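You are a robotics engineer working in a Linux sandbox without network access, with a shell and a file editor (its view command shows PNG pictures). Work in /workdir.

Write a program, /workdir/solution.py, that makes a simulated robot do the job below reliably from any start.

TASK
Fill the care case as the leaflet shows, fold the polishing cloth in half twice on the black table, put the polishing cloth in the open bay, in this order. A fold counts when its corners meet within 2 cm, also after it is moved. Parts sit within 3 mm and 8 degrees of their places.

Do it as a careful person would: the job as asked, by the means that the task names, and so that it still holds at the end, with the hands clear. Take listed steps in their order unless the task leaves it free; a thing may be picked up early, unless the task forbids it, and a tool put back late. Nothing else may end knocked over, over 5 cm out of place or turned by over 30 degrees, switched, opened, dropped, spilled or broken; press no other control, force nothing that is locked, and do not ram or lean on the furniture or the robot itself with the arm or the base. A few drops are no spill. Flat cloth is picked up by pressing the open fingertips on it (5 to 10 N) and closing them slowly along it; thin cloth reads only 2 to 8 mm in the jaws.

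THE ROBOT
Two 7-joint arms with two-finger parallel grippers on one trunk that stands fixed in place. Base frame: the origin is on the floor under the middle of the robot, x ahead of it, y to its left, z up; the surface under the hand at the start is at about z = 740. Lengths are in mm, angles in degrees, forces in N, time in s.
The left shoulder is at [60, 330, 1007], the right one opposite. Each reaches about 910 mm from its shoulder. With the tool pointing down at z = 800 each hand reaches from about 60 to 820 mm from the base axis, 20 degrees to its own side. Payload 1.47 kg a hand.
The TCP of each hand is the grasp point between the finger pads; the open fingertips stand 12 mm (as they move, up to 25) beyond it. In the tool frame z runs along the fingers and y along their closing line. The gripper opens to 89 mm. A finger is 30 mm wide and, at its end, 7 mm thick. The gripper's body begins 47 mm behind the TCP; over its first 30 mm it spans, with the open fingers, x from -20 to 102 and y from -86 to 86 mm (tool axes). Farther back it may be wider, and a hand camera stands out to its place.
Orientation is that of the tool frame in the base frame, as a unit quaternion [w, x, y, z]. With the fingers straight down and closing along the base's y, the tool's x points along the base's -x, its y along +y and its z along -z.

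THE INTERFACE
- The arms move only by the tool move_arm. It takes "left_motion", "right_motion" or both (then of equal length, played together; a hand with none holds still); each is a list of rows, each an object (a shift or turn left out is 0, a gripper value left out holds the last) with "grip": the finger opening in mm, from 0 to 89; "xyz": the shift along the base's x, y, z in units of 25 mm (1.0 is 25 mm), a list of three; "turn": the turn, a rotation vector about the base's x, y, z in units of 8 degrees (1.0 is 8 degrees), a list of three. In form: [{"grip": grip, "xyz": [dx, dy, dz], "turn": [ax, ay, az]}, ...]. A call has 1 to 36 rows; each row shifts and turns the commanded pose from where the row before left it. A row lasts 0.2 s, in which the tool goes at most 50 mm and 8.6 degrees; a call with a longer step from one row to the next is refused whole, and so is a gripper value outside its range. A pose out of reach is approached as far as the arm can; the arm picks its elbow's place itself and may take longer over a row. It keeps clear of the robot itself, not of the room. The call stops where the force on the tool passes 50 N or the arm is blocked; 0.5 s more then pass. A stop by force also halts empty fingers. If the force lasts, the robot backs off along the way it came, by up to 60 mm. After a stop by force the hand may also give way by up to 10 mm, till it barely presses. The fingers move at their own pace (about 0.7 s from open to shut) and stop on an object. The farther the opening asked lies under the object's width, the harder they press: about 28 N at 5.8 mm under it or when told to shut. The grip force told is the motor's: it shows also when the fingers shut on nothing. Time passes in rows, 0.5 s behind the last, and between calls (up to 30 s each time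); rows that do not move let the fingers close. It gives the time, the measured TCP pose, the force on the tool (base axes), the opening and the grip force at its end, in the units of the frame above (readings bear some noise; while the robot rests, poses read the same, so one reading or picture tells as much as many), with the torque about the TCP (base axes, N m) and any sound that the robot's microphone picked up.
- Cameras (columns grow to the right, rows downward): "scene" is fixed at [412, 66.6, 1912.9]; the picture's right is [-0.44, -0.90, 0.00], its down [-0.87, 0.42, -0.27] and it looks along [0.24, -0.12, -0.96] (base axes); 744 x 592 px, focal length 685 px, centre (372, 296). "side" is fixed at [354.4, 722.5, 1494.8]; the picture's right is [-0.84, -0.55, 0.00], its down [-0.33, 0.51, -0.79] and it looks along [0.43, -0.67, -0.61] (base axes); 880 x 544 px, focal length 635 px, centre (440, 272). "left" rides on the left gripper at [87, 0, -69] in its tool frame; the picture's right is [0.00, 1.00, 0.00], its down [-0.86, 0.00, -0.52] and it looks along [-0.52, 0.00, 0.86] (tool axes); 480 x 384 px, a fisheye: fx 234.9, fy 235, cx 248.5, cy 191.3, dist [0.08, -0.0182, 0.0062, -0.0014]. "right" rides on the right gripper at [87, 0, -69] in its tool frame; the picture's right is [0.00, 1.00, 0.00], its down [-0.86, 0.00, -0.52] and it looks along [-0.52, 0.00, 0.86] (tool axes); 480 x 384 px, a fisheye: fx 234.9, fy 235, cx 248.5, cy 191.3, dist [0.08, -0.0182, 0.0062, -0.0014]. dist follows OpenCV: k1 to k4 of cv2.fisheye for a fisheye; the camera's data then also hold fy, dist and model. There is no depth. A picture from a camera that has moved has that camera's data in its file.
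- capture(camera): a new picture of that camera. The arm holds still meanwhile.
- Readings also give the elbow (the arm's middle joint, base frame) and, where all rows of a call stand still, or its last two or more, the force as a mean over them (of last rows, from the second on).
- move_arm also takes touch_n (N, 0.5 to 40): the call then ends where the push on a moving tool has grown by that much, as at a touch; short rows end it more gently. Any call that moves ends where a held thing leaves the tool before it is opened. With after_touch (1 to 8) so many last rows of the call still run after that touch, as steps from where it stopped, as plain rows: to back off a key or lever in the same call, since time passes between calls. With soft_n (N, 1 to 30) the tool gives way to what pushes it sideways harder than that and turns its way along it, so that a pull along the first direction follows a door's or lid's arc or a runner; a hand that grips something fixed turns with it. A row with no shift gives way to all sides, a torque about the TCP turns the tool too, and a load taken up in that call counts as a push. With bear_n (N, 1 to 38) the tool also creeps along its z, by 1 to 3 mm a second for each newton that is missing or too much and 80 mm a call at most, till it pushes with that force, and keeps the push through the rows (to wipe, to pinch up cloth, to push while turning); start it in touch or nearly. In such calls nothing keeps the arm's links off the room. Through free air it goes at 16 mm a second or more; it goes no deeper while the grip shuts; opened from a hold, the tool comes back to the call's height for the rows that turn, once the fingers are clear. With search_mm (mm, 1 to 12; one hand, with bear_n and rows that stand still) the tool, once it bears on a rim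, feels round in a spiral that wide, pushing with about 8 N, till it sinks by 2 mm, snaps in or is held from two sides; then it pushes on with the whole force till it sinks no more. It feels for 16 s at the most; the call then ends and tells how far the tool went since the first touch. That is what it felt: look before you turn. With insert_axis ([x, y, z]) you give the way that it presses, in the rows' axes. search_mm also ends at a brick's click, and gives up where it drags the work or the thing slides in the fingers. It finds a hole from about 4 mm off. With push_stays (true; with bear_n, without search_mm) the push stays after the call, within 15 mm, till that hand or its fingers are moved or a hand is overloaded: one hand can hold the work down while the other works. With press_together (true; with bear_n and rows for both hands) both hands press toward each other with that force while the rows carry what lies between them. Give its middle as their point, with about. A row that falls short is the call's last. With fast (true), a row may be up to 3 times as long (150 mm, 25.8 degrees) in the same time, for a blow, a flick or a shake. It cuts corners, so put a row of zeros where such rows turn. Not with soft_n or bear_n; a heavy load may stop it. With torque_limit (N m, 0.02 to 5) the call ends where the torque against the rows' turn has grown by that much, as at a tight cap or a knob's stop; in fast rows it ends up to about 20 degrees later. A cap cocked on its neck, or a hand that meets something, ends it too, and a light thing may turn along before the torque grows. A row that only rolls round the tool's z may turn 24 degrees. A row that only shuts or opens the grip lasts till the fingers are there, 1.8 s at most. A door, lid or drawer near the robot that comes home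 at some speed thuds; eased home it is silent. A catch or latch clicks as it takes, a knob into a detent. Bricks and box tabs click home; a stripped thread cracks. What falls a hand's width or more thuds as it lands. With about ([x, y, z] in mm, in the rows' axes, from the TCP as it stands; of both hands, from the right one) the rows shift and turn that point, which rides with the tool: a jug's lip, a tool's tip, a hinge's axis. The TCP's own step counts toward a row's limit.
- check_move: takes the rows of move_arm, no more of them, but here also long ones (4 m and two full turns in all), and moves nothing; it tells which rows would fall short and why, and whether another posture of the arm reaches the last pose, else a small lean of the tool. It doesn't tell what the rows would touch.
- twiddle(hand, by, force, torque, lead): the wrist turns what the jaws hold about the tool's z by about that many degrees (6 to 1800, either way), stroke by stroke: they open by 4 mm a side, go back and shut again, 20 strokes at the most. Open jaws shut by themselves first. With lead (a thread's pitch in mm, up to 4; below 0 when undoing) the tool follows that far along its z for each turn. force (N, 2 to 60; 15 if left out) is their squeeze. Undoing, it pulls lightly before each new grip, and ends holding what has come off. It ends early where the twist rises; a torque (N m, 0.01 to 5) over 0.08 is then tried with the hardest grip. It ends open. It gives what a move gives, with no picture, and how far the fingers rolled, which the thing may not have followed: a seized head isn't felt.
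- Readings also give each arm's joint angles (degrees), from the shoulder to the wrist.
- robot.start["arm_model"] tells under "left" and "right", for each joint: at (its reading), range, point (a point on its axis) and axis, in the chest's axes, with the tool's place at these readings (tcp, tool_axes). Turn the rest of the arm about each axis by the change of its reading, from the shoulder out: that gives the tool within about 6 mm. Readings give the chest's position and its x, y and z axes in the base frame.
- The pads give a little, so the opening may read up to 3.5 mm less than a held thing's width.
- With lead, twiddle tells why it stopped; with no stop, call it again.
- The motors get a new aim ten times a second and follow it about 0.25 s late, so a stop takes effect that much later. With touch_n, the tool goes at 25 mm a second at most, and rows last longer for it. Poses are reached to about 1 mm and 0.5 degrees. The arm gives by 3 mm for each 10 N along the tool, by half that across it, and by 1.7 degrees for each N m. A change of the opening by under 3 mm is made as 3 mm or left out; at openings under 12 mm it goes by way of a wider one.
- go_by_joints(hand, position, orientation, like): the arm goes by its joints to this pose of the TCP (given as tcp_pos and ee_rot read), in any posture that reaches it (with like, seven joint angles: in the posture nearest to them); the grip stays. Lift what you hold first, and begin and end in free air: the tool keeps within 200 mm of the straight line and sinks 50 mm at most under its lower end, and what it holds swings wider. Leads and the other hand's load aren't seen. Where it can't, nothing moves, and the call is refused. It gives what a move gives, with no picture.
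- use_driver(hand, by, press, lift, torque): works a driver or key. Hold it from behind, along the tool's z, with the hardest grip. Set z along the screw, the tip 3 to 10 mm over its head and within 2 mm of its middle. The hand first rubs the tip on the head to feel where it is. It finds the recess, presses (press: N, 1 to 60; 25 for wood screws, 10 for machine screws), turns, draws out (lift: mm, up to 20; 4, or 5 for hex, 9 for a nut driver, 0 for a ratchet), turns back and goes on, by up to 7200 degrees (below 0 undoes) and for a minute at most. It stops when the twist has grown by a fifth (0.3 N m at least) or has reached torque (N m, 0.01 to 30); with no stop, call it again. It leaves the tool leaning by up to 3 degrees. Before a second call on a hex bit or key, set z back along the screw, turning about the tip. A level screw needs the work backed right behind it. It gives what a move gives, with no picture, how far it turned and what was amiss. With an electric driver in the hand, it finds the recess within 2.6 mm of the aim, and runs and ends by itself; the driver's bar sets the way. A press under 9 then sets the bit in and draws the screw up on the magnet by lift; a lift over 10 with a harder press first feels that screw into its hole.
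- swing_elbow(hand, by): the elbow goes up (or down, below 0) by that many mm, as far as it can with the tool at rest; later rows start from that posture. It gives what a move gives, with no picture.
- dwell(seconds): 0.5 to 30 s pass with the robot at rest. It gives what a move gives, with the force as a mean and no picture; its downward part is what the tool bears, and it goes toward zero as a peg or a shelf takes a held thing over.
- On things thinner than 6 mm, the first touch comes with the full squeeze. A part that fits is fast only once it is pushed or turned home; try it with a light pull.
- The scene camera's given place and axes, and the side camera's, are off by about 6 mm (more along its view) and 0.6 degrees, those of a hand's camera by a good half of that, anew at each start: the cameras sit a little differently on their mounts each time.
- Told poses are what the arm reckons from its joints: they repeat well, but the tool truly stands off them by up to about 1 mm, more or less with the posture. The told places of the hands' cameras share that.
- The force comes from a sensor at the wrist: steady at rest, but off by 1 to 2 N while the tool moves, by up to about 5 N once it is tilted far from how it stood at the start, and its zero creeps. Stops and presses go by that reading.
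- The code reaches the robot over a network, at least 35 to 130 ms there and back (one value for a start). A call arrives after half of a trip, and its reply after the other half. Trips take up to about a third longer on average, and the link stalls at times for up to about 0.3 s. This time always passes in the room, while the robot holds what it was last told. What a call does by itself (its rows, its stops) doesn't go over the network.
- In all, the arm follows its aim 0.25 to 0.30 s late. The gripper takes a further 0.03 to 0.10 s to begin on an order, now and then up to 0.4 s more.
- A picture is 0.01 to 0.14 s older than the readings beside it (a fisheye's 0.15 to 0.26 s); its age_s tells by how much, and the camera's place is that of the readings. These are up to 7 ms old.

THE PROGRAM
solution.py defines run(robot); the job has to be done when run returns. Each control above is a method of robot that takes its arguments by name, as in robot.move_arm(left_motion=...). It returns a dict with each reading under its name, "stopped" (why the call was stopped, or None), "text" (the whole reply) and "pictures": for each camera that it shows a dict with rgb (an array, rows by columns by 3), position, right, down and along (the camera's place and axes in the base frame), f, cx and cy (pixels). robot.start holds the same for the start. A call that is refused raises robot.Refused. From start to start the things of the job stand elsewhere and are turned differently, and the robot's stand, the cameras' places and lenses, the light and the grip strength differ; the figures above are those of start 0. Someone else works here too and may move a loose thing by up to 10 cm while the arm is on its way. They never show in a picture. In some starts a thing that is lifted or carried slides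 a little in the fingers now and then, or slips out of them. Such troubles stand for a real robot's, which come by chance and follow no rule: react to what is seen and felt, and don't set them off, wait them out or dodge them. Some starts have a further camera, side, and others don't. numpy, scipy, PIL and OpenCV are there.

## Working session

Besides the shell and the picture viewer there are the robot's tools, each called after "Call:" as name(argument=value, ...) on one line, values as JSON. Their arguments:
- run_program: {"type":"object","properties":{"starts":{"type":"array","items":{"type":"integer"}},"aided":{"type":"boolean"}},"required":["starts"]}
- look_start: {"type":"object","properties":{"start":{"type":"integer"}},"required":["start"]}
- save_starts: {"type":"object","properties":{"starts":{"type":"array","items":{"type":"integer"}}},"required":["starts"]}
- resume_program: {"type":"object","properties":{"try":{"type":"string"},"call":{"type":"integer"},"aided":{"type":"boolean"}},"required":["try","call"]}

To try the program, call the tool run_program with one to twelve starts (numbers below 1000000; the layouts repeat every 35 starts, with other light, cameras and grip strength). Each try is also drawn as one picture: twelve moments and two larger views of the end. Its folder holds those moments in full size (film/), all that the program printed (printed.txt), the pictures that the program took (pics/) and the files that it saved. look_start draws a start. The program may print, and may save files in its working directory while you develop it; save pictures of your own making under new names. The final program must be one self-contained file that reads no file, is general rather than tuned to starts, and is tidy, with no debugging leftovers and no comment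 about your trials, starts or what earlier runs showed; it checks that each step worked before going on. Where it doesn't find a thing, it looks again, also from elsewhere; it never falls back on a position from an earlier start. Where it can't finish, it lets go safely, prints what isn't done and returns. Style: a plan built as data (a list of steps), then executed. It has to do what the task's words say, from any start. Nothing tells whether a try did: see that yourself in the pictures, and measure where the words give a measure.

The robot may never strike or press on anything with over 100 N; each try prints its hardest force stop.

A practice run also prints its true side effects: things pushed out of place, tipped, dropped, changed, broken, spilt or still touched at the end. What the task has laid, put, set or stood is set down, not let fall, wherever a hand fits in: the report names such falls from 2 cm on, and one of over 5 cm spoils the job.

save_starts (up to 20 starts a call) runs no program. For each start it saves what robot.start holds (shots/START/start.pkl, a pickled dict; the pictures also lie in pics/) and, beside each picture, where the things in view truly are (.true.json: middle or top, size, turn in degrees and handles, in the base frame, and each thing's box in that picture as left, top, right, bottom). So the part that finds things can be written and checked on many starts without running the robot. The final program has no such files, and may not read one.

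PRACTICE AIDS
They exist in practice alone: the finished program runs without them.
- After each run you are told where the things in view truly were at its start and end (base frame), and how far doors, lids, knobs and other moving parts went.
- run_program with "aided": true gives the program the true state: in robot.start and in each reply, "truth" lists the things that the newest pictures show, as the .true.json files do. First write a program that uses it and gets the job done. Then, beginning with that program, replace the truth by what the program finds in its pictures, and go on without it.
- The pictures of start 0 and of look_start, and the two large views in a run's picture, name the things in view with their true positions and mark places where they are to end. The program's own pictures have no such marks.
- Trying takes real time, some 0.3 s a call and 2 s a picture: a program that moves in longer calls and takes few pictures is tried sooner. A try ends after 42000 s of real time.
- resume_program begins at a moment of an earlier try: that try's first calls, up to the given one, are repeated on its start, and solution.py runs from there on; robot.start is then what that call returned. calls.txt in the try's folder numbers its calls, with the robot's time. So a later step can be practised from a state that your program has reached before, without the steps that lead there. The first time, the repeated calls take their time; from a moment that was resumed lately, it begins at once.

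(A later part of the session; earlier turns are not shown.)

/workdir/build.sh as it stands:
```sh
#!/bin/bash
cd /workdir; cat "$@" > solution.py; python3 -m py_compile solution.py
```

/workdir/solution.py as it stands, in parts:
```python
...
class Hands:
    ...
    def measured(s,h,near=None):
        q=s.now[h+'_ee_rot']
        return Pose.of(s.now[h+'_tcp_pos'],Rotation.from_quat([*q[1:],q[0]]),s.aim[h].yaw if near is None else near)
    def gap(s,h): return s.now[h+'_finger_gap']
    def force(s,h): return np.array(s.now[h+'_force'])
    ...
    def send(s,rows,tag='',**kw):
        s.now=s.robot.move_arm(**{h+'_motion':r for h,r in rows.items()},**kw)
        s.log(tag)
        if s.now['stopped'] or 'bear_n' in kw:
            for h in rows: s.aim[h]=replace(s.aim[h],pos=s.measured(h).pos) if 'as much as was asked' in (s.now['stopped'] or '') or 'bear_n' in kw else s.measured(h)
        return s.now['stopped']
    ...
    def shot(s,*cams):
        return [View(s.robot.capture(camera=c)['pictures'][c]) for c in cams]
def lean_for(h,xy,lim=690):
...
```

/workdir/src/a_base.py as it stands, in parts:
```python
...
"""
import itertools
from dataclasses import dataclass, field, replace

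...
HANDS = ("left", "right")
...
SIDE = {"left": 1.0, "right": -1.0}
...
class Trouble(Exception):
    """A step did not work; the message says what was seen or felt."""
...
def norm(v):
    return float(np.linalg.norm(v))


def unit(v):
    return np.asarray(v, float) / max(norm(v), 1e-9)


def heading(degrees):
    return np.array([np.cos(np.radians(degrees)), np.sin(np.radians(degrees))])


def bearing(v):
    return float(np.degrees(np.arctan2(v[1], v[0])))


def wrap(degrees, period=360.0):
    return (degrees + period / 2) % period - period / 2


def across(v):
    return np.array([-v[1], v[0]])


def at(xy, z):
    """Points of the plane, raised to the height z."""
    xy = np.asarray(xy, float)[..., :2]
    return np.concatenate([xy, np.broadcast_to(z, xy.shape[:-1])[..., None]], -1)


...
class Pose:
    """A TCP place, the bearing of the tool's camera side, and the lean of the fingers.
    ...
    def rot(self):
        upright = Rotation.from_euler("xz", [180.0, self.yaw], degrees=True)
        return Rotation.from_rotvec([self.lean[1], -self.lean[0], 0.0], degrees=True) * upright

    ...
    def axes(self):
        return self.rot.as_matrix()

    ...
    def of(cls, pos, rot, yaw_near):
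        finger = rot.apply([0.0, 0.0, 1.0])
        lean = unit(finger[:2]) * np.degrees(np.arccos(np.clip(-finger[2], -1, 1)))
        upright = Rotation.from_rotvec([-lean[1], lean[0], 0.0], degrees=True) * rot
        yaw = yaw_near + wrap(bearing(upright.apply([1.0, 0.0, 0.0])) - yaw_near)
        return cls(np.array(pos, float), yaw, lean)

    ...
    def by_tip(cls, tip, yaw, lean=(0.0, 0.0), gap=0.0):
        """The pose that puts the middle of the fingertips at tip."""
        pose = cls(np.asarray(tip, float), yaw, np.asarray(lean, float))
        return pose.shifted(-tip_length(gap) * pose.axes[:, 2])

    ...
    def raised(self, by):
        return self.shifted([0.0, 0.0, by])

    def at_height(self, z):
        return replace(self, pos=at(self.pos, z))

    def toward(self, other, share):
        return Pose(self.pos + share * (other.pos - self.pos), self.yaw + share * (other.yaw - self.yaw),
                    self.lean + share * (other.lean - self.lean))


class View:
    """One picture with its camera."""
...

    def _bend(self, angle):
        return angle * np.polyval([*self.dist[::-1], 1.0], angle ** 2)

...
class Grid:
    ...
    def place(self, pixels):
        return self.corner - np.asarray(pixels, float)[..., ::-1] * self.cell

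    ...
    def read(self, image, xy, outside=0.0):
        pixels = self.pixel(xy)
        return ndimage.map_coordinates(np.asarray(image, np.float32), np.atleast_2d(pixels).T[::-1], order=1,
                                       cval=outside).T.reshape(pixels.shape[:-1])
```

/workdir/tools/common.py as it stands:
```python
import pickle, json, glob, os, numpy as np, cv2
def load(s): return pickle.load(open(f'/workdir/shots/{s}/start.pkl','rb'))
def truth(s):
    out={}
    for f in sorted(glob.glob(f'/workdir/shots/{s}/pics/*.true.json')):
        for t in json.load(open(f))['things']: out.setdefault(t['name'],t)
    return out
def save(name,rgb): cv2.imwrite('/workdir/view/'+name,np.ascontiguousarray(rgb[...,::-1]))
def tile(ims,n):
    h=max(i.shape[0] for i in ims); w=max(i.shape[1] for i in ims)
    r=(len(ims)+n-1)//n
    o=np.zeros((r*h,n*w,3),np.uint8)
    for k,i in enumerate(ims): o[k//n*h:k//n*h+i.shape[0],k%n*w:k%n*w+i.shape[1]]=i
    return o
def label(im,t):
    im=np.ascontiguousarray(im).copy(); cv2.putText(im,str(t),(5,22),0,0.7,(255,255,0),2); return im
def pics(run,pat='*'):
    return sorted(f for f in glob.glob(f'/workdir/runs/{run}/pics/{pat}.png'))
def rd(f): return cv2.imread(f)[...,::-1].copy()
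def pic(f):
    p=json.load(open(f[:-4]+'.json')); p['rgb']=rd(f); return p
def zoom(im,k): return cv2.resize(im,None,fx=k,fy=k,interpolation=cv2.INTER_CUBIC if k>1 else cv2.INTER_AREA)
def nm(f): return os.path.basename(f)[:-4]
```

View /workdir/view/a.png

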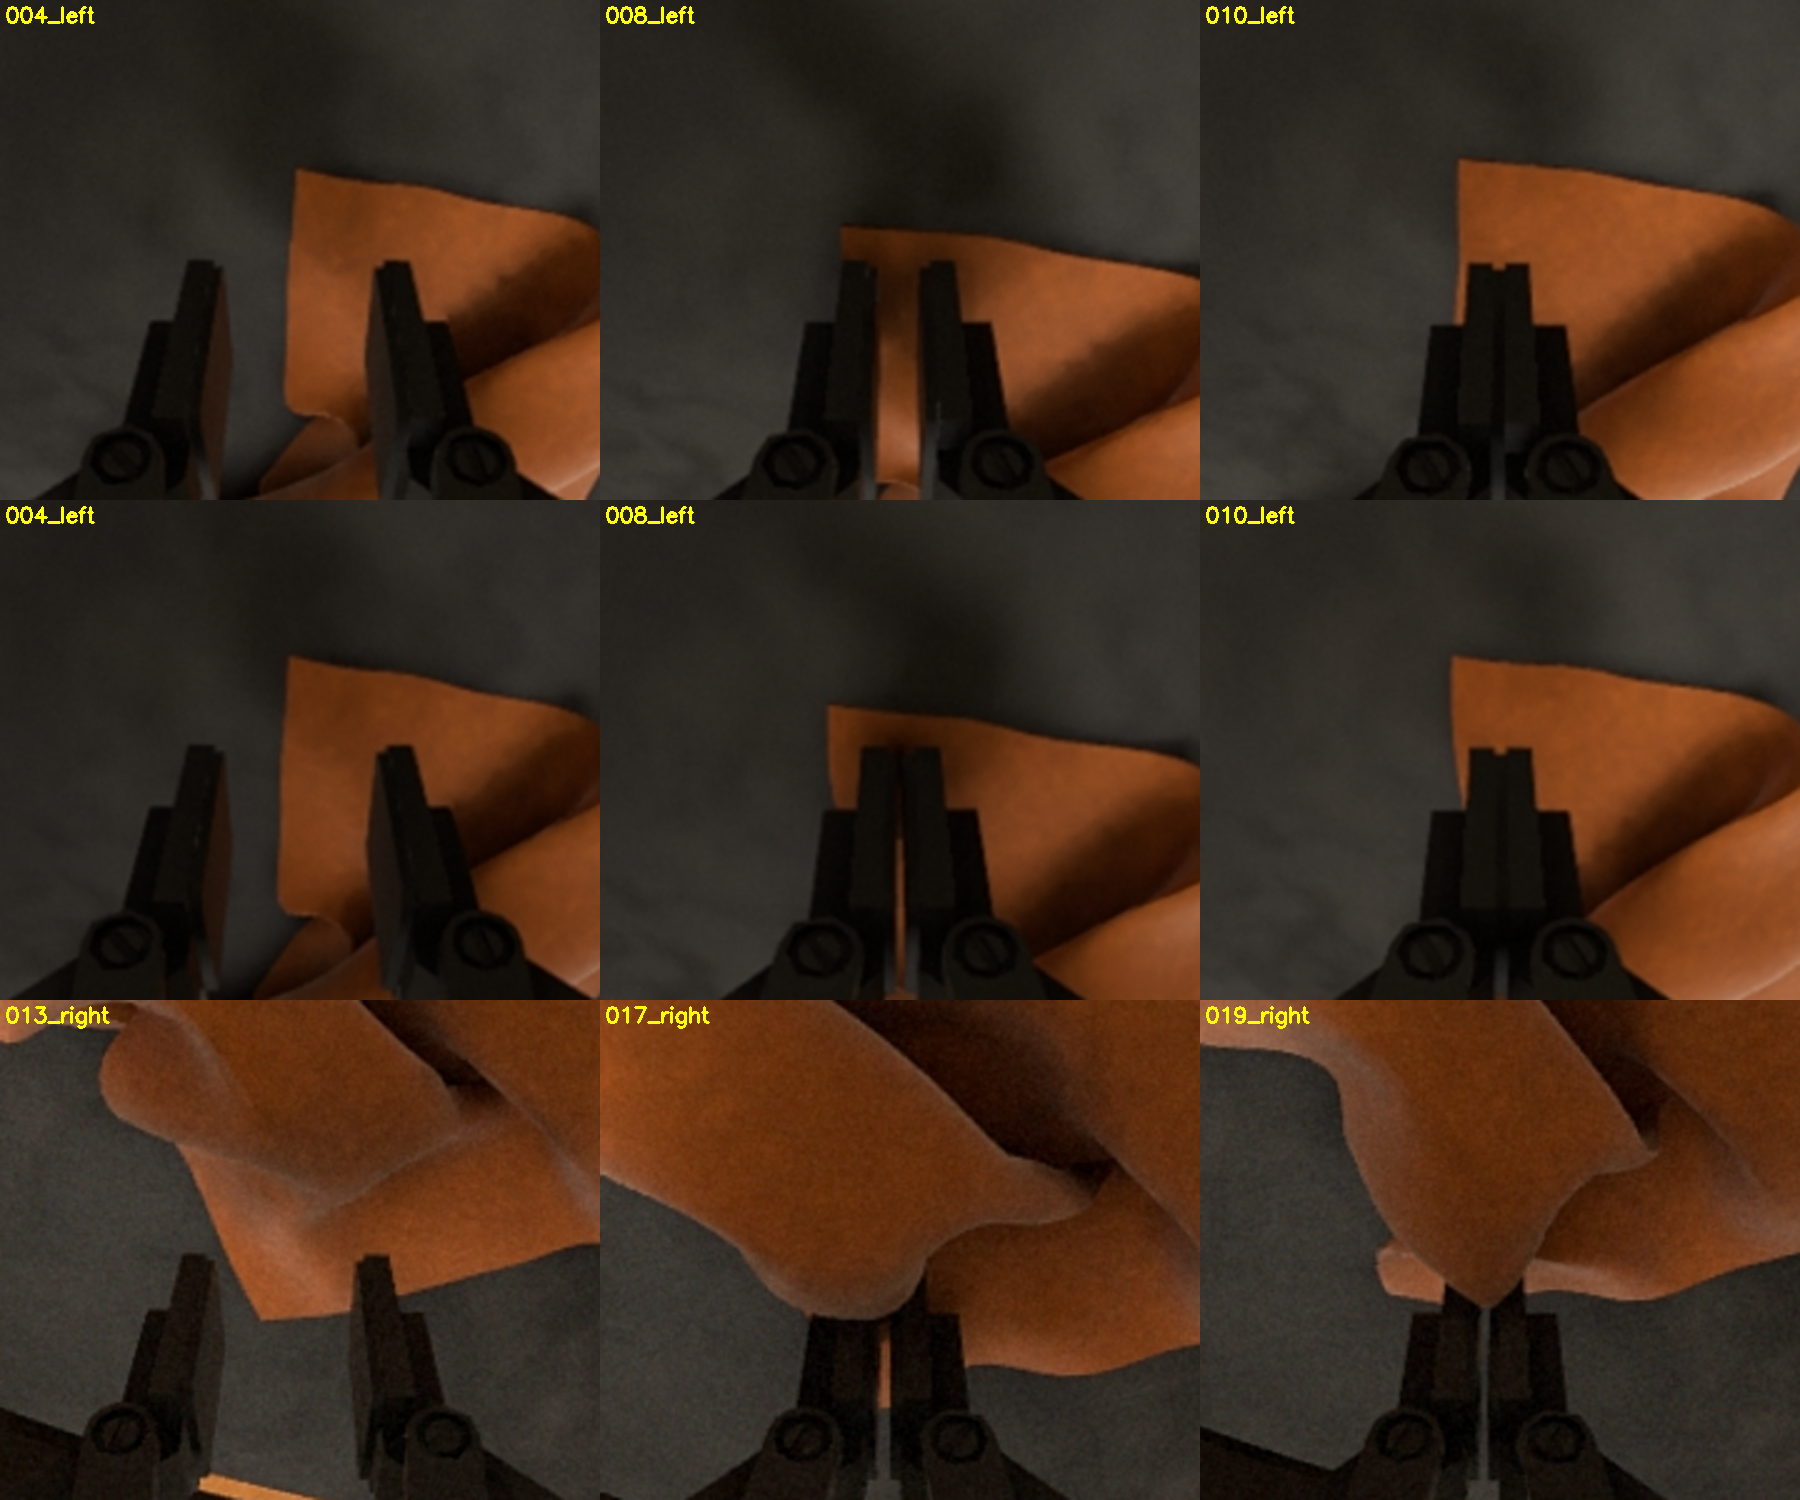

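```bash
cd /workdir
cat > src/b_body.py <<'E'


# ---------------------------------------------------------------- the robot

ROW_TIME = 0.2
MOST_ROWS = 36
WRIST_BACK, WRIST_OUT, ARM_SPAN = 247.0, 76.0, 634.0
ROLL_RANGE = 135.0


class Body:
    """Both arms and the cameras. It keeps track of the commanded poses, as rows are relative."""

    def __init__(self, robot):
        self.robot = robot
        self.now = robot.start
        chest = np.array(self.now["chest position"])
        self.shoulder = {h: chest + robot.start["arm_model"][h]["point"][0] for h in HANDS}
        self.mount = {h: np.zeros(6) for h in HANDS}
        self.aim = {}
        for hand in HANDS:
            roll = SIDE[hand] * self.now[hand + "_joint angles"][6]
            self.aim[hand] = self.measured(hand, self.outward(hand, self.now[hand + "_tcp_pos"]) + roll)

    def measured(self, hand, yaw_near=None):
        w, x, y, z = self.now[hand + "_ee_rot"]
        yaw_near = self.aim[hand].yaw if yaw_near is None else yaw_near
        return Pose.of(self.now[hand + "_tcp_pos"], Rotation.from_quat([x, y, z, w]), yaw_near)

    def gap(self, hand):
        return self.now[hand + "_finger_gap"]

    def force(self, hand):
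        return np.array(self.now[hand + "_force"])

    def outward(self, hand, xy):
        """The bearing from the shoulder to a place; the wrist rolls about equally far to both sides of it."""
        return bearing(np.asarray(xy)[:2] - self.shoulder[hand][:2])

    def stretch(self, hand, pose):
        """How far the wrist is from the shoulder at this pose."""
        finger = pose.axes[:, 2]
        span = pose.pos - WRIST_BACK * finger - self.shoulder[hand]
        along = span @ finger
        return float(np.hypot(along, norm(span - along * finger) - WRIST_OUT))

    def reaches(self, hand, pose):
        roll = abs(pose.yaw - self.outward(hand, pose.pos))
        return roll <= ROLL_RANGE and 220.0 <= self.stretch(hand, pose) <= ARM_SPAN

    def reaching(self, hand, tip, yaw, gap=0.0):
        """The most upright pose that brings the fingertips to a place."""
        out = heading(self.outward(hand, tip))
        for lean in np.arange(0.0, 45.0):
            pose = Pose.by_tip(tip, yaw, lean * out, gap)
            if self.stretch(hand, pose) <= ARM_SPAN - 4.0:
                break
        return pose

    def look(self, camera):
        view = View(self.robot.capture(camera=camera)["pictures"][camera])
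        return view.remounted(self.mount[camera]) if camera in HANDS else view

    def send(self, rows, **options):
        self.now = self.robot.move_arm(**{hand + "_motion": r for hand, r in rows.items()}, **options)
        return self.now["stopped"]

    def set_grip(self, hands, openings, **options):
        """Work the fingers through a list of openings, one to a row, while the arms stand."""
        hands = [hands] if isinstance(hands, str) else hands
        return self.send({h: [{"grip": float(g)} for g in np.atleast_1d(openings)] for h in hands}, **options)

    def _spaced(self, paths, speed):
        """Cut paths of equally many poses into rows, with a soft start and a soft end."""
        turn_rate = max(speed, 240.0) / 240.0 * 7.8
        legs = [max(max(norm(b.pos - a.pos) / (speed * ROW_TIME), 1e-3,
                        np.hypot(b.yaw - a.yaw, norm(b.lean - a.lean)) / turn_rate)
                    for a, b in pairs) for pairs in zip(*(itertools.pairwise(p) for p in paths.values()))]
        marks = np.concatenate([[0.0], np.cumsum(legs)])
        soft_in, soft_out = ([0.5], [0.5, 0.15]) if speed > 80.0 else ([], [])
        steps = soft_in + [1.0] * max(int(np.ceil(marks[-1] - sum(soft_in + soft_out))), int(speed <= 80.0)) + soft_out
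        places = np.interp(np.cumsum(steps) / sum(steps) * marks[-1], marks, np.arange(len(marks)))
        whole = np.minimum(places.astype(int), len(legs) - 1)
        return {hand: [path[0]] + [path[i].toward(path[i + 1], place - i) for i, place in zip(whole, places)]
                for hand, path in paths.items()}

    def move(self, paths, speed=240.0, grip=None, rest=0, pressing=False, **options):
        """Take one or both hands through their poses. Returns whether a touch ended the move."""
        paths = {h: [self.aim[h]] + (p if isinstance(p, list) else [p]) for h, p in paths.items()}
        poses = {h: p + [p[-1]] * rest for h, p in self._spaced(paths, speed).items()}
        if speed > 240.0:
            options["fast"] = True
        for first in range(0, len(next(iter(poses.values()))) - 1, MOST_ROWS):
            part = {h: p[first:first + MOST_ROWS + 1] for h, p in poses.items()}
            stopped = self.send({h: [self._row(a, b, grip) for a, b in itertools.pairwise(p)]
                                 for h, p in part.items()}, **options)
            self.aim.update({h: p[-1] for h, p in part.items()})
            touched = bool(stopped) and "touch_n" in options and "as was asked" in stopped
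            short = [h for h in part if self._off(h, self.aim[h]) > 8.0]
            for hand in part:
                if touched:
                    line = unit(part[hand][-1].pos - part[hand][0].pos)
                    gone = (self.measured(hand).pos - part[hand][0].pos) @ line
                    self.aim[hand] = replace(part[hand][0], pos=part[hand][0].pos + gone * line)
                elif stopped or short or (not pressing and self._off(hand, self.aim[hand]) > 2.0):
                    self.aim[hand] = self.measured(hand)
            if touched:
                return True
            if stopped or short:
                raise Trouble(stopped or f"the {short[0]} arm fell short of its aim")
        return False

    def _off(self, hand, pose):
        actual = self.measured(hand)
        return max(norm(actual.pos - pose.pos), 2.0 * np.degrees((actual.rot * pose.rot.inv()).magnitude()))

    @staticmethod
    def _row(a, b, grip):
        row = {"xyz": ((b.pos - a.pos) / 25.0).tolist(),
               "turn": ((b.rot * a.rot.inv()).as_rotvec(degrees=True) / 8.0).tolist()}
        return row if grip is None else {**row, "grip": float(grip)}

    def trim(self, hand, pose):
        """Take out what is left between the measured pose and the wanted one."""
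        for _ in range(2):
            if self._off(hand, pose) < 0.6:
                break
            self.send({hand: [self._row(self.measured(hand), pose, None), {}]})
        self.aim[hand] = pose
E
python3 - <<'E'
s=open('/workdir/src/a_base.py').read()
s=s.replace('''    def _bend(self, angle):''','''    def remounted(self, fix):
        """The same picture with its camera shifted (mm) and turned (degrees) about its own axes."""
        view = copy.copy(self)
        view.pos = self.pos + self.axes @ fix[:3]
        view.axes = self.axes @ Rotation.from_rotvec(fix[3:], degrees=True).as_matrix()
        return view

    def _bend(self, angle):''').replace("import itertools\n","import copy\nimport itertools\n")
open('/workdir/src/a_base.py','w').write(s)
E
cat > exp/lib.py <<'E'

import time, sys, os, pickle, traceback, json
LOG=open('log.txt','w'); T0=time.time()
START=int(os.getcwd().split('start')[-1].split('_')[0]) if 'start' in os.getcwd() else 0
def log(*a): print(*a,file=LOG,flush=True)
def r0(a,n=0): return np.round(np.asarray(a,float),n).astype(int if n==0 else float).tolist()
_Body=Body
class Body(_Body):
    k=0
    def T(s,name): return [t for t in s.truth if t['name']==name][0]
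    def __init__(s,robot):
        super().__init__(robot); s.truth=robot.start.get('truth',[]); s.verbose=True
    def note(s,r):
        if 'truth' in r: s.truth=list({t['name']:t for t in s.truth+r['truth']}.values())
    def corners(s): return np.array(s.T('polishing cloth')['own_corners'])
    def cl(s):
        try: t=s.T('polishing cloth'); return f"{r0(t['own_corners'])} {t['lies_open']}"
        except Exception: return ''
    def send(s,rows,**kw):
        st=super().send(rows,**kw); n=s.now; s.note(n)
        extra=[l for l in n['text'].split('\n') if not l.startswith(('left_','right_','time','chest')) and 'allow a turn' not in l]
        who=[f.name for f in traceback.extract_stack()[:-1] if f.name not in('move','set_grip')][-1]
        log(f"  [{n['time']:.1f} r{time.time()-T0:.0f}] {who}",*[f"{h[0]} {r0(n[h+'_tcp_pos'],1)} y{s.measured(h).yaw:.0f} l{norm(s.measured(h).lean):.0f} F{n[h+'_force']} g{n[h+'_finger_gap']}" for h in rows],' '.join(extra)[:170],s.cl() if s.verbose else '')
        return st
    def look(s,camera,tag=''):
        r=s.robot.capture(camera=camera); s.note(r); s.k+=1
        p=r['pictures'][camera]
        tag=tag or traceback.extract_stack()[-2].name
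        os.makedirs('obs',exist_ok=True)
        pickle.dump(dict(pic={k:v for k,v in p.items() if k!='rgb'},file=sorted(f for f in os.listdir('pics') if f.endswith(camera+'.png'))[-1],cam=camera,tag=tag,truth=s.truth,now={k:v for k,v in s.now.items() if k not in('pictures','truth','text','arm_model')},mount=s.mount.get(camera)),open(f'obs/{s.k:03d}.pkl','wb'))
        log(f'  pic {s.k} {camera} {tag}')
        v=View(p)
        return v.remounted(s.mount[camera]) if camera in HANDS else v
def yaw_for(B,h,xy,close_dir,prefer=None):
    if prefer is None: prefer=B.outward(h,xy)
    return prefer+wrap(bearing(close_dir)+90-prefer,180)
def home(h): return Pose(np.array([330.,SIDE[h]*430,1000.]),SIDE[h]*20)
PARTS={'groove wash bottle':(34,98),'stylus drops vial':(22,60),'bubble level':(42,32),'singles adapter':(38,38),'tip putty pot':(28,40),'groove brush':(26,38)}
def clear_parts(B,ylim=400):
    tb=B.T('black table')['top']; k=0; h='left'
    for n,(d,ht) in PARTS.items():
        try: t=B.T(n)
        except IndexError: continue
        if t['centre'][1]>tb[1]+ylim: continue
        yaw=yaw_for(B,h,t['centre'],across(heading(t['yaw']))) if 'brush' in n else B.outward(h,t['centre'])
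        g=B.reaching(h,at(t['centre'],740+max(ht-45,8)),yaw,d)
        B.move({h:[g.at_height(900),g]},speed=500,grip=d+25); B.set_grip(h,[d-6])
        tgt=np.array([tb[0]-320+k*65,tb[1]+610]); k+=1
        q=replace(g,pos=at(tgt,g.pos[2]+1))
        try: B.move({h:[g.at_height(930),q.at_height(930),q]},speed=500)
        except Trouble as e: log('clear',e)
        B.set_grip(h,[d+20]); B.move({h:B.aim[h].at_height(900)},speed=500)
def run(robot):
    B=Body(robot)
    try: experiment(B)
    except Exception: log(traceback.format_exc()); print(traceback.format_exc()[-300:])
E
cat >> tools/common.py <<'E'
def obs(run):
    out=[]
    for f in sorted(glob.glob(f'/workdir/runs/{run}/obs/*.pkl')):
        o=pickle.load(open(f,'rb')); o['pic']['rgb']=rd(f'/workdir/runs/{run}/pics/'+o['file']); o['k']=int(f[-7:-4]); o['run']=run
        o['T']={t['name']:t for t in o['truth']}; out.append(o)
    return out
def runs(n): return sorted((os.path.basename(p) for p in glob.glob(f'/workdir/runs/{n:03d}_*')),key=lambda r:int(r.split('start')[1].split('_')[0]))
def src(*names):
    import types,sys
    m=types.ModuleType('S'); sys.modules['S']=m
    for f in sorted(glob.glob('/workdir/src/*.py')):
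        if not names or os.path.basename(f)[0] in names: exec(compile(open(f).read(),f,'exec'),m.__dict__)
    return m
E
cat > exp/e2.py <<'E'

def pinch(B,h,xy,cd,g=36,f=7,prefer=None,lean=None,n=8,shots=False):
    yaw=yaw_for(B,h,xy,cd,prefer)
    P=B.reaching(h,at(xy,741),yaw,g) if lean is None else Pose.by_tip(at(xy,741),yaw,lean*heading(yaw),g)
    B.move({h:[B.aim[h].at_height(max(B.aim[h].pos[2],850)),P.raised(100),P.raised(10)]},grip=g,speed=400)
    B.move({h:P.raised(-6)},speed=25,touch_n=3)
    B.set_grip(h,[g]*3+list(np.linspace(g,0,n)[1:])+[0]*2,bear_n=f)
    if shots: B.look(h)
    try: B.move({h:B.aim[h].raised(25)},speed=100)
    except Trouble as e: log(e)
    if shots: B.look(h)
    return B.gap(h)>0.6
def corner_pinch(B,h,i,prefer):
    for tr in range(4):
        c=B.corners(); mid=np.array(B.T('polishing cloth')['centre']); d=unit((mid-c[i])[:2])
        if pinch(B,h,c[i][:2]+d*(36+4*tr),d if tr%2==0 else across(d),prefer=prefer,shots=True): return
    raise Trouble('no pinch')
def survey(B):
    c=np.array(B.T('care case')['centre']); yaw=B.T('care case')['yaw']; ins=c[:2]+heading(yaw+90)*90
    h='right'
    for dy,z,back in ((0,900,0),(100,900,0),(-100,900,0),(0,840,10),(45,980,0)):
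        y=B.outward(h,ins)+dy
        B.move({h:B.reaching(h,at(ins+heading(y)*back,z),y)},speed=400,rest=1); B.look(h,'case')
    B.move({h:home(h)},speed=500); h='left'
    for n,(d,ht) in PARTS.items():
        t=B.T(n)['centre']
        for dy,z in ((0,870),(70,870)):
            y=B.outward(h,t)+dy
            B.move({h:B.reaching(h,at(t[:2]-heading(y)*20,z),y)},speed=400,rest=1); B.look(h,n)
def gripper_pics(B):
    B.move({'left':Pose(np.array([480,140,950.]),90),'right':Pose(np.array([480,-200,1000.]),-90,np.array([0,75.]))},speed=400)
    for yaw,g in ((90,89),(90,40),(90,0),(0,0)):
        B.move({'left':Pose(np.array([480,60,950.]),yaw)},grip=g,rest=3); B.look('right','gripper')
    B.move({h:home(h) for h in HANDS},speed=500)
    for sep in (240,200,170,150,130,110,90):
        for X in (520,):
            B.move({h:Pose(np.array([X,80+SIDE[h]*sep/2,900.]),SIDE[h]*90) for h in HANDS},grip=30)
def experiment(B):
    B.move({h:home(h) for h in HANDS},speed=500); B.look('scene')
    if START in (0,15,9,28):
        B.verbose=False
        survey(B); B.move({h:home(h) for h in HANDS},speed=500)
        if START==0: gripper_pics(B)
        return
    tb=B.T('black table')['top']
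    clear_parts(B)
    corner_pinch(B,'left',2,0)
    c=B.corners()
    B.move({'left':B.reaching('left',at(c[3][:2]+[90,190],830),70)})
    corner_pinch(B,'right',3,-20)
    X=min(tb[0]-180,560); Y=tb[1]+110
    def both(x,z,w): return {h:B.reaching(h,[x,Y+SIDE[h]*w/2,z],SIDE[h]*(90 if START%2 else 30)) for h in HANDS}
    B.move({h:B.aim[h].raised(60) for h in HANDS})
    B.move(both(X,1080,190)); B.look('side')
    for w in range(200,330,8):
        B.move(both(X,1080,w),speed=60,rest=2)
        if abs(B.force('left')[1])+abs(B.force('right')[1])>3: break
    B.look('side');B.look('scene')
    w-=8
    a=[both(tb[0]-30,1060,w),both(tb[0]-60,1000,w),both(tb[0]-335,760,w)]
    B.move({h:[p[h] for p in a] for h in HANDS},speed=150); B.look('side')
    B.set_grip(HANDS,[35])
    B.move({h:[B.aim[h].raised(50),home(h)] for h in HANDS}); B.look('scene','end'); B.look('side')
E
./build.sh src/a_base.py src/b_body.py exp/lib.py exp/e2.py
```

```text
(no output)
```

Call:
run_program(starts=[0,15,9,28,1,3,4,22], aided=true)

```text
start 0: the program ran to its end; ended at 76 s after 55 calls; force stops 0; side effects: none; picture: runs/005_start0/film.png
truly, at the start (base frame, mm): care case middle [758.0, -396.0, 760.0], turned 158.0 degrees; groove wash bottle middle [469.0, 211.0, 789.0], turned 116.0 degrees; stylus drops vial middle [594.0, 289.0, 770.0], turned -48.0 degrees; bubble level middle [817.0, 415.0, 756.0], turned 175.0 degrees; singles adapter middle [726.0, 257.0, 759.0], turned -72.0 degrees; tip putty pot middle [594.0, 40.0, 760.0], turned -169.0 degrees; groove brush middle [570.0, 207.0, 759.0], turned 5.0 degrees; polishing cloth middle [684.0, 67.0, 761.0], its own corners [[615.0, 151.0, 741.0], [677.0, 60.0, 741.0], [824.0, 16.0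, 746.0], [610.0, 63.0, 743.0]], 24% lying open; black table top [800.0, -70.0, 740.0], turned -90.0 degrees; open bay top [781.0, -339.0, 748.0], turned 158.0 degrees
truly, at the end (base frame, mm): care case middle [758.0, -396.0, 760.0], turned 158.0 degrees; groove wash bottle middle [469.0, 211.0, 789.0], turned 116.0 degrees; stylus drops vial middle [594.0, 289.0, 770.0], turned -48.0 degrees; bubble level middle [817.0, 415.0, 756.0], turned 175.0 degrees; singles adapter middle [726.0, 257.0, 759.0], turned -72.0 degrees; tip putty pot middle [594.0, 40.0, 760.0], turned -169.0 degrees; groove brush middle [570.0, 207.0, 759.0], turned 5.0 degrees; polishing cloth middle [684.0, 67.0, 761.0], its own corners [[615.0, 151.0, 741.0], [677.0, 60.0, 741.0], [824.0, 16.0, 746.0], [610.0, 63.0, 743.0]], 24% lying open; black table top [800.0, -70.0, 740.0], turned -90.0 degrees; open bay top [781.0, -339.0, 748.0], turned 158.0 degrees
),SIDE[h]*90) for h in HANDS},grip=30)
    ~~~~~~^^^^^^^^^^^^^^^^^^^^^^^^^^^^^^^^^^^^^^^^^^^^^^^^^^^^^^^^^^^^^^^^^^^^^^^^^^^^^^^^^
  File "solution.py", line 290, in move
    raise Trouble(stopped or f"the {short[0]} arm fell short of its aim")
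<run_path>.Trouble: the left arm fell short of its aim

start 15: the program ran to its end; ended at 52 s after 38 calls; force stops 0; side effects: none; picture: runs/005_start15/film.png
truly, at the start (base frame, mm): care case middle [739.0, -316.0, 760.0], turned -87.0 degrees; groove wash bottle middle [690.0, 411.0, 789.0], turned 18.0 degrees; stylus drops vial middle [532.0, 200.0, 770.0], turned 94.0 degrees; bubble level middle [558.0, 418.0, 756.0], turned 110.0 degrees; singles adapter middle [745.0, 150.0, 759.0], turned -117.0 degrees; tip putty pot middle [522.0, 308.0, 760.0], turned -44.0 degrees; groove brush middle [567.0, 500.0, 759.0], turned 43.0 degrees; polishing cloth middle [635.0, 50.0, 761.0], its own corners [[639.0, 188.0, 742.0], [644.0, 49.0, 741.0], [735.0, -5.0, 741.0], [544.0, 51.0, 741.0]], 22% lying open; black table top [800.0, -20.0, 740.0], turned -90.0 degrees; open bay top [678.0, -320.0, 748.0], turned -87.0 degrees
truly, at the end (base frame, mm): care case middle [739.0, -316.0, 760.0], turned -87.0 degrees; groove wash bottle middle [690.0, 411.0, 789.0], turned 18.0 degrees; stylus drops vial middle [532.0, 200.0, 770.0], turned 94.0 degrees; bubble level middle [558.0, 418.0, 756.0], turned 110.0 degrees; singles adapter middle [745.0, 150.0, 759.0], turned -117.0 degrees; tip putty pot middle [522.0, 308.0, 760.0], turned -44.0 degrees; groove brush middle [567.0, 500.0, 759.0], turned 43.0 degrees; polishing cloth middle [635.0, 50.0, 761.0], its own corners [[639.0, 188.0, 742.0], [644.0, 49.0, 741.0], [735.0, -5.0, 741.0], [544.0, 51.0, 741.0]], 22% lying open; black table top [800.0, -20.0, 740.0], turned -90.0 degrees; open bay top [678.0, -320.0, 748.0], turned -87.0 degrees

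start 9: the program ran to its end; ended at 52 s after 38 calls; force stops 0; side effects: none; picture: runs/005_start9/film.png
truly, at the start (base frame, mm): care case middle [677.0, -228.0, 760.0], turned 2.0 degrees; groove wash bottle middle [582.0, 236.0, 789.0], turned 120.0 degrees; stylus drops vial middle [494.0, 360.0, 770.0], turned -30.0 degrees; bubble level middle [604.0, 407.0, 756.0], turned 157.0 degrees; singles adapter middle [782.0, 80.0, 759.0], turned -25.0 degrees; tip putty pot middle [759.0, 208.0, 760.0], turned -59.0 degrees; groove brush middle [763.0, 363.0, 759.0], turned 42.0 degrees; polishing cloth middle [614.0, 101.0, 764.0], its own corners [[581.0, 209.0, 742.0], [616.0, 95.0, 741.0], [710.0, 60.0, 750.0], [556.0, 139.0, 770.0]], 19% lying open; black table top [800.0, 30.0, 740.0], turned -90.0 degrees; open bay top [679.0, -289.0, 748.0], turned 2.0 degrees
truly, at the end (base frame, mm): care case middle [677.0, -228.0, 760.0], turned 2.0 degrees; groove wash bottle middle [582.0, 236.0, 789.0], turned 120.0 degrees; stylus drops vial middle [494.0, 360.0, 770.0], turned -30.0 degrees; bubble level middle [604.0, 407.0, 756.0], turned 157.0 degrees; singles adapter middle [782.0, 80.0, 759.0], turned -25.0 degrees; tip putty pot middle [759.0, 208.0, 760.0], turned -59.0 degrees; groove brush middle [763.0, 363.0, 759.0], turned 42.0 degrees; polishing cloth middle [614.0, 101.0, 764.0], its own corners [[581.0, 209.0, 742.0], [616.0, 95.0, 741.0], [710.0, 60.0, 750.0], [556.0, 139.0, 770.0]], 19% lying open; black table top [800.0, 30.0, 740.0], turned -90.0 degrees; open bay top [679.0, -289.0, 748.0], turned 2.0 degrees

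start 28: the program ran to its end; ended at 51 s after 38 calls; force stops 0; side effects: none; picture: runs/005_start28/film.png
truly, at the start (base frame, mm): care case middle [576.0, -267.0, 760.0], turned -78.0 degrees; groove wash bottle middle [500.0, 465.0, 789.0], turned 91.0 degrees; stylus drops vial middle [738.0, 324.0, 770.0], turned -44.0 degrees; bubble level middle [655.0, 40.0, 756.0], turned 43.0 degrees; singles adapter middle [448.0, 59.0, 759.0], turned 69.0 degrees; tip putty pot middle [509.0, 228.0, 760.0], turned 56.0 degrees; groove brush middle [512.0, 360.0, 759.0], turned -18.0 degrees; polishing cloth middle [573.0, 91.0, 757.0], its own corners [[551.0, 203.0, 741.0], [567.0, 111.0, 741.0], [664.0, -32.0, 741.0], [512.0, 99.0, 767.0]], 21% lying open; black table top [700.0, -20.0, 740.0], turned -90.0 degrees; open bay top [516.0, -280.0, 748.0], turned -78.0 degrees
truly, at the end (base frame, mm): care case middle [576.0, -267.0, 760.0], turned -78.0 degrees; groove wash bottle middle [500.0, 465.0, 789.0], turned 91.0 degrees; stylus drops vial middle [738.0, 324.0, 770.0], turned -44.0 degrees; bubble level middle [655.0, 40.0, 756.0], turned 43.0 degrees; singles adapter middle [448.0, 59.0, 759.0], turned 69.0 degrees; tip putty pot middle [509.0, 228.0, 760.0], turned 56.0 degrees; groove brush middle [512.0, 360.0, 759.0], turned -18.0 degrees; polishing cloth middle [573.0, 91.0, 757.0], its own corners [[551.0, 203.0, 741.0], [567.0, 111.0, 741.0], [664.0, -32.0, 741.0], [512.0, 99.0, 767.0]], 21% lying open; black table top [700.0, -20.0, 740.0], turned -90.0 degrees; open bay top [516.0, -280.0, 748.0], turned -78.0 degrees

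start 1: the program ran to its end; ended at 83 s after 48 calls; force stops 0; side effects: none; picture: runs/005_start1/film.png
truly, at the start (base frame, mm): care case middle [668.0, -293.0, 760.0], turned 107.0 degrees; groove wash bottle middle [569.0, 278.0, 789.0], turned 128.0 degrees; stylus drops vial middle [530.0, 510.0, 770.0], turned -6.0 degrees; bubble level middle [627.0, 426.0, 756.0], turned 90.0 degrees; singles adapter middle [445.0, 291.0, 759.0], turned -22.0 degrees; tip putty pot middle [752.0, 194.0, 760.0], turned 25.0 degrees; groove brush middle [443.0, 471.0, 759.0], turned -10.0 degrees; polishing cloth middle [600.0, 55.0, 756.0], its own corners [[579.0, 166.0, 741.0], [599.0, 69.0, 741.0], [704.0, -52.0, 741.0], [492.0, 5.0, 741.0]], 30% lying open; black table top [750.0, -20.0, 740.0], turned -90.0 degrees; open bay top [727.0, -275.0, 748.0], turned 107.0 degrees
truly, at the end (base frame, mm): care case middle [668.0, -293.0, 760.0], turned 107.0 degrees; groove wash bottle middle [431.0, 589.0, 789.0], turned 128.0 degrees; stylus drops vial middle [530.0, 510.0, 770.0], turned -6.0 degrees; bubble level middle [627.0, 426.0, 756.0], turned 90.0 degrees; singles adapter middle [495.0, 590.0, 759.0], turned -20.0 degrees; tip putty pot middle [560.0, 590.0, 760.0], turned 25.0 degrees; groove brush middle [443.0, 471.0, 759.0], turned -10.0 degrees; polishing cloth middle [492.0, 93.0, 751.0], its own corners [[592.0, -10.0, 741.0], [618.0, 210.0, 741.0], [429.0, 232.0, 765.0], [392.0, 1.0, 752.0]], 52% lying open; black table top [750.0, -20.0, 740.0], turned -90.0 degrees; open bay top [727.0, -275.0, 748.0], turned 107.0 degrees

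start 3: the program ran to its end; ended at 55 s after 30 calls; force stops 0; side effects: care cloth is still touched; picture: runs/005_start3/film.png
truly, at the start (base frame, mm): care case middle [523.0, -184.0, 760.0], turned -2.0 degrees; groove wash bottle middle [438.0, 592.0, 789.0], turned -61.0 degrees; stylus drops vial middle [383.0, 299.0, 770.0], turned -146.0 degrees; bubble level middle [541.0, 310.0, 756.0], turned -108.0 degrees; singles adapter middle [752.0, 386.0, 759.0], turned 17.0 degrees; tip putty pot middle [669.0, 584.0, 760.0], turned -111.0 degrees; groove brush middle [492.0, 412.0, 759.0], turned 31.0 degrees; polishing cloth middle [500.0, 155.0, 756.0], its own corners [[479.0, 266.0, 741.0], [499.0, 169.0, 741.0], [604.0, 48.0, 741.0], [392.0, 105.0, 741.0]], 30% lying open; black table top [650.0, 80.0, 740.0], turned -90.0 degrees; open bay top [521.0, -244.0, 748.0], turned -2.0 degrees; care kit leaflet middle [801.0, 107.0, 873.0], turned -101.0 degrees
truly, at the end (base frame, mm): care case middle [523.0, -184.0, 760.0], turned -2.0 degrees; groove wash bottle middle [438.0, 592.0, 789.0], turned -61.0 degrees; stylus drops vial middle [330.0, 689.0, 770.0], turned -147.0 degrees; bubble level middle [398.0, 689.0, 756.0], turned -106.0 degrees; singles adapter middle [460.0, 690.0, 759.0], turned 16.0 degrees; tip putty pot middle [669.0, 584.0, 760.0], turned -111.0 degrees; groove brush middle [526.0, 690.0, 759.0], turned 31.0 degrees; polishing cloth middle [470.0, 235.0, 769.0], its own corners [[478.0, 267.0, 741.0], [495.0, 180.0, 746.0], [490.0, 292.0, 813.0], [369.0, 166.0, 741.0]], 20% lying open; black table top [650.0, 80.0, 740.0], turned -90.0 degrees; open bay top [521.0, -244.0, 748.0], turned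 -2.0 degrees; care kit leaflet middle [801.0, 107.0, 873.0], turned -101.0 degrees
0)]},grip=g,speed=400)
    ~~~~~~^^^^^^^^^^^^^^^^^^^^^^^^^^^^^^^^^^^^^^^^^^^^^^^^^^^^^^^^^^^^^^^^^^^^^^^^^^^^^^^^^^^^^^^^^^^^^^^^
  File "solution.py", line 290, in move
    raise Trouble(stopped or f"the {short[0]} arm fell short of its aim")
<run_path>.Trouble: the right arm fell short of its aim

start 4: the program ran to its end; ended at 101 s after 57 calls; force stops 0; side effects: none; picture: runs/005_start4/film.png
truly, at the start (base frame, mm): care case middle [553.0, -411.0, 760.0], turned 54.0 degrees; groove wash bottle middle [396.0, 152.0, 789.0], turned 54.0 degrees; stylus drops vial middle [419.0, 318.0, 770.0], turned -127.0 degrees; bubble level middle [356.0, -14.0, 756.0], turned 114.0 degrees; singles adapter middle [640.0, 108.0, 759.0], turned -142.0 degrees; tip putty pot middle [377.0, 381.0, 760.0], turned 174.0 degrees; groove brush middle [574.0, 203.0, 759.0], turned -36.0 degrees; polishing cloth middle [500.0, 5.0, 756.0], its own corners [[479.0, 116.0, 741.0], [499.0, 19.0, 741.0], [604.0, -102.0, 741.0], [392.0, -45.0, 741.0]], 30% lying open; black table top [650.0, -70.0, 740.0], turned -90.0 degrees; open bay top [603.0, -447.0, 748.0], turned 54.0 degrees
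truly, at the end (base frame, mm): care case middle [553.0, -411.0, 760.0], turned 54.0 degrees; groove wash bottle middle [330.0, 540.0, 789.0], turned 53.0 degrees; stylus drops vial middle [395.0, 541.0, 770.0], turned -127.0 degrees; bubble level middle [460.0, 539.0, 756.0], turned 114.0 degrees; singles adapter middle [526.0, 541.0, 759.0], turned -143.0 degrees; tip putty pot middle [377.0, 381.0, 760.0], turned 174.0 degrees; groove brush middle [590.0, 540.0, 759.0], turned -36.0 degrees; polishing cloth middle [401.0, 39.0, 740.0], its own corners [[564.0, -98.0, 741.0], [517.0, 190.0, 741.0], [250.0, 166.0, 703.0], [275.0, -103.0, 710.0]], 82% lying open; black table top [650.0, -70.0, 740.0], turned -90.0 degrees; open bay top [603.0, -447.0, 748.0], turned 54.0 degrees

start 22: the program ran to its end; ended at 87 s after 52 calls; force stops 0; side effects: none; picture: runs/005_start22/film.png
truly, at the start (base frame, mm): care case middle [528.0, -340.0, 760.0], turned 113.0 degrees; groove wash bottle middle [385.0, 226.0, 789.0], turned 29.0 degrees; stylus drops vial middle [692.0, 294.0, 770.0], turned 89.0 degrees; bubble level middle [576.0, 281.0, 756.0], turned -16.0 degrees; singles adapter middle [348.0, 297.0, 759.0], turned 142.0 degrees; tip putty pot middle [585.0, 475.0, 760.0], turned 130.0 degrees; groove brush middle [728.0, 120.0, 759.0], turned -16.0 degrees; polishing cloth middle [500.0, 5.0, 756.0], its own corners [[479.0, 116.0, 741.0], [499.0, 19.0, 741.0], [604.0, -102.0, 741.0], [392.0, -45.0, 741.0]], 30% lying open; black table top [650.0, -70.0, 740.0], turned -90.0 degrees; open bay top [584.0, -316.0, 748.0], turned 113.0 degrees; care kit leaflet middle [857.0, -135.0, 873.0], turned -93.0 degrees
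truly, at the end (base frame, mm): care case middle [528.0, -340.0, 760.0], turned 113.0 degrees; groove wash bottle middle [330.0, 540.0, 789.0], turned 29.0 degrees; stylus drops vial middle [395.0, 540.0, 770.0], turned 90.0 degrees; bubble level middle [461.0, 541.0, 756.0], turned -16.0 degrees; singles adapter middle [525.0, 540.0, 759.0], turned 141.0 degrees; tip putty pot middle [585.0, 475.0, 760.0], turned 130.0 degrees; groove brush middle [589.0, 540.0, 759.0], turned -16.0 degrees; polishing cloth middle [373.0, 12.0, 737.0], its own corners [[520.0, -64.0, 741.0], [530.0, 101.0, 743.0], [272.0, 151.0, 675.0], [295.0, -69.0, 754.0]], 52% lying open; black table top [650.0, -70.0, 740.0], turned -90.0 degrees; open bay top [584.0, -316.0, 748.0], turned 113.0 degrees
```

```bash
cd /workdir; grep -v -e clear_parts -e pic runs/005_start3/log.txt | cut -c1-260; tail -12 runs/005_start0/log.txt | cut -c1-330
```

```text
  [3.6 r10] experiment l [329.9, 429.6, 1000.3] y-340 l0 F[0.1, 0.3, 0.1] g88.8 r [330.6, -430.5, 1000.5] y340 l0 F[0.0, 0.0, -0.1] g88.8  [[479, 266, 741], [499, 169, 741], [604, 48, 741], [392, 105, 741]] 0.3
  [42.4 r124] pinch l [577.9, 73.9, 775.2] y44 l0 F[0.2, 0.1, 0.0] g35.7  [[479, 266, 741], [499, 169, 741], [604, 48, 741], [392, 105, 741]] 0.3
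  [43.8 r131] pinch l [579.1, 74.1, 766.3] y44 l0 F[0.3, 0.1, 1.5] g36.0 stopped in row 4 (left hand): the force on the tool changed by as much as was asked; the commanded pose now lies on the row's line, as far along as the tool got [[479, 266, 741], [499, 16
  [48.2 r161] pinch l [580.4, 73.4, 766.3] y44 l1 F[0.3, -0.5, 7.6] g2.4  [[479, 266, 741], [500, 168, 742], [593, 61, 741], [392, 105, 741]] 0.3
  [49.6 r176] pinch l [578.6, 73.9, 786.8] y44 l0 F[0.1, -0.1, -0.1] g2.1  [[479, 266, 741], [501, 168, 741], [583, 70, 746], [392, 105, 741]] 0.29
  [51.8 r197] experiment l [481.8, 296.0, 854.2] y70 l0 F[0.1, 0.0, 0.1] g2.1  [[478, 267, 741], [495, 180, 746], [489, 292, 812], [369, 166, 741]] 0.2
  [55.0 r230] pinch r [398.3, 172.9, 841.6] y-55 l0 F[-0.3, -0.1, 0.0] g35.7 right hand out of reach, approached as far as the arm can: row 9 (row 9: the arm would meet the other arm; short by 18.0 mm and 1.0 degrees) [[478, 267, 741], [495, 180, 746], [490, 2
Traceback (most recent call last):
  File "solution.py", line 364, in run
    try: experiment(B)
         ~~~~~~~~~~^^^
  File "solution.py", line 415, in experiment
    corner_pinch(B,'right',3,-20)
    ~~~~~~~~~~~~^^^^^^^^^^^^^^^^^
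  File "solution.py", line 381, in corner_pinch
    if pinch(B,h,c[i][:2]+d*(36+4*tr),d if tr%2==0 else across(d),prefer=prefer,shots=True): return
       ~~~~~^^^^^^^^^^^^^^^^^^^^^^^^^^^^^^^^^^^^^^^^^^^^^^^^^^^^^^^^^^^^^^^^^^^^^^^^^^^^^^^
  File "solution.py", line 370, in pinch
    B.move({h:[B.aim[h].at_height(max(B.aim[h].pos[2],850)),P.raised(100),P.raised(10)]},grip=g,speed=400)
    ~~~~~~^^^^^^^^^^^^^^^^^^^^^^^^^^^^^^^^^^^^^^^^^^^^^^^^^^^^^^^^^^^^^^^^^^^^^^^^^^^^^^^^^^^^^^^^^^^^^^^^
  File "solution.py", line 290, in move
    raise Trouble(stopped or f"the {short[0]} arm fell short of its aim")
<run_path>.Trouble: the right arm fell short of its aim

    try: experiment(B)
         ~~~~~~~~~~^^^
  File "solution.py", line 408, in experiment
    if START==0: gripper_pics(B)
                 ~~~~~~~~~~~~^^^
  File "solution.py", line 402, in gripper_pics
    B.move({h:Pose(np.array([X,80+SIDE[h]*sep/2,900.]),SIDE[h]*90) for h in HANDS},grip=30)
    ~~~~~~^^^^^^^^^^^^^^^^^^^^^^^^^^^^^^^^^^^^^^^^^^^^^^^^^^^^^^^^^^^^^^^^^^^^^^^^^^^^^^^^^
  File "solution.py", line 290, in move
    raise Trouble(stopped or f"the {short[0]} arm fell short of its aim")
<run_path>.Trouble: the left arm fell short of its aim
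```

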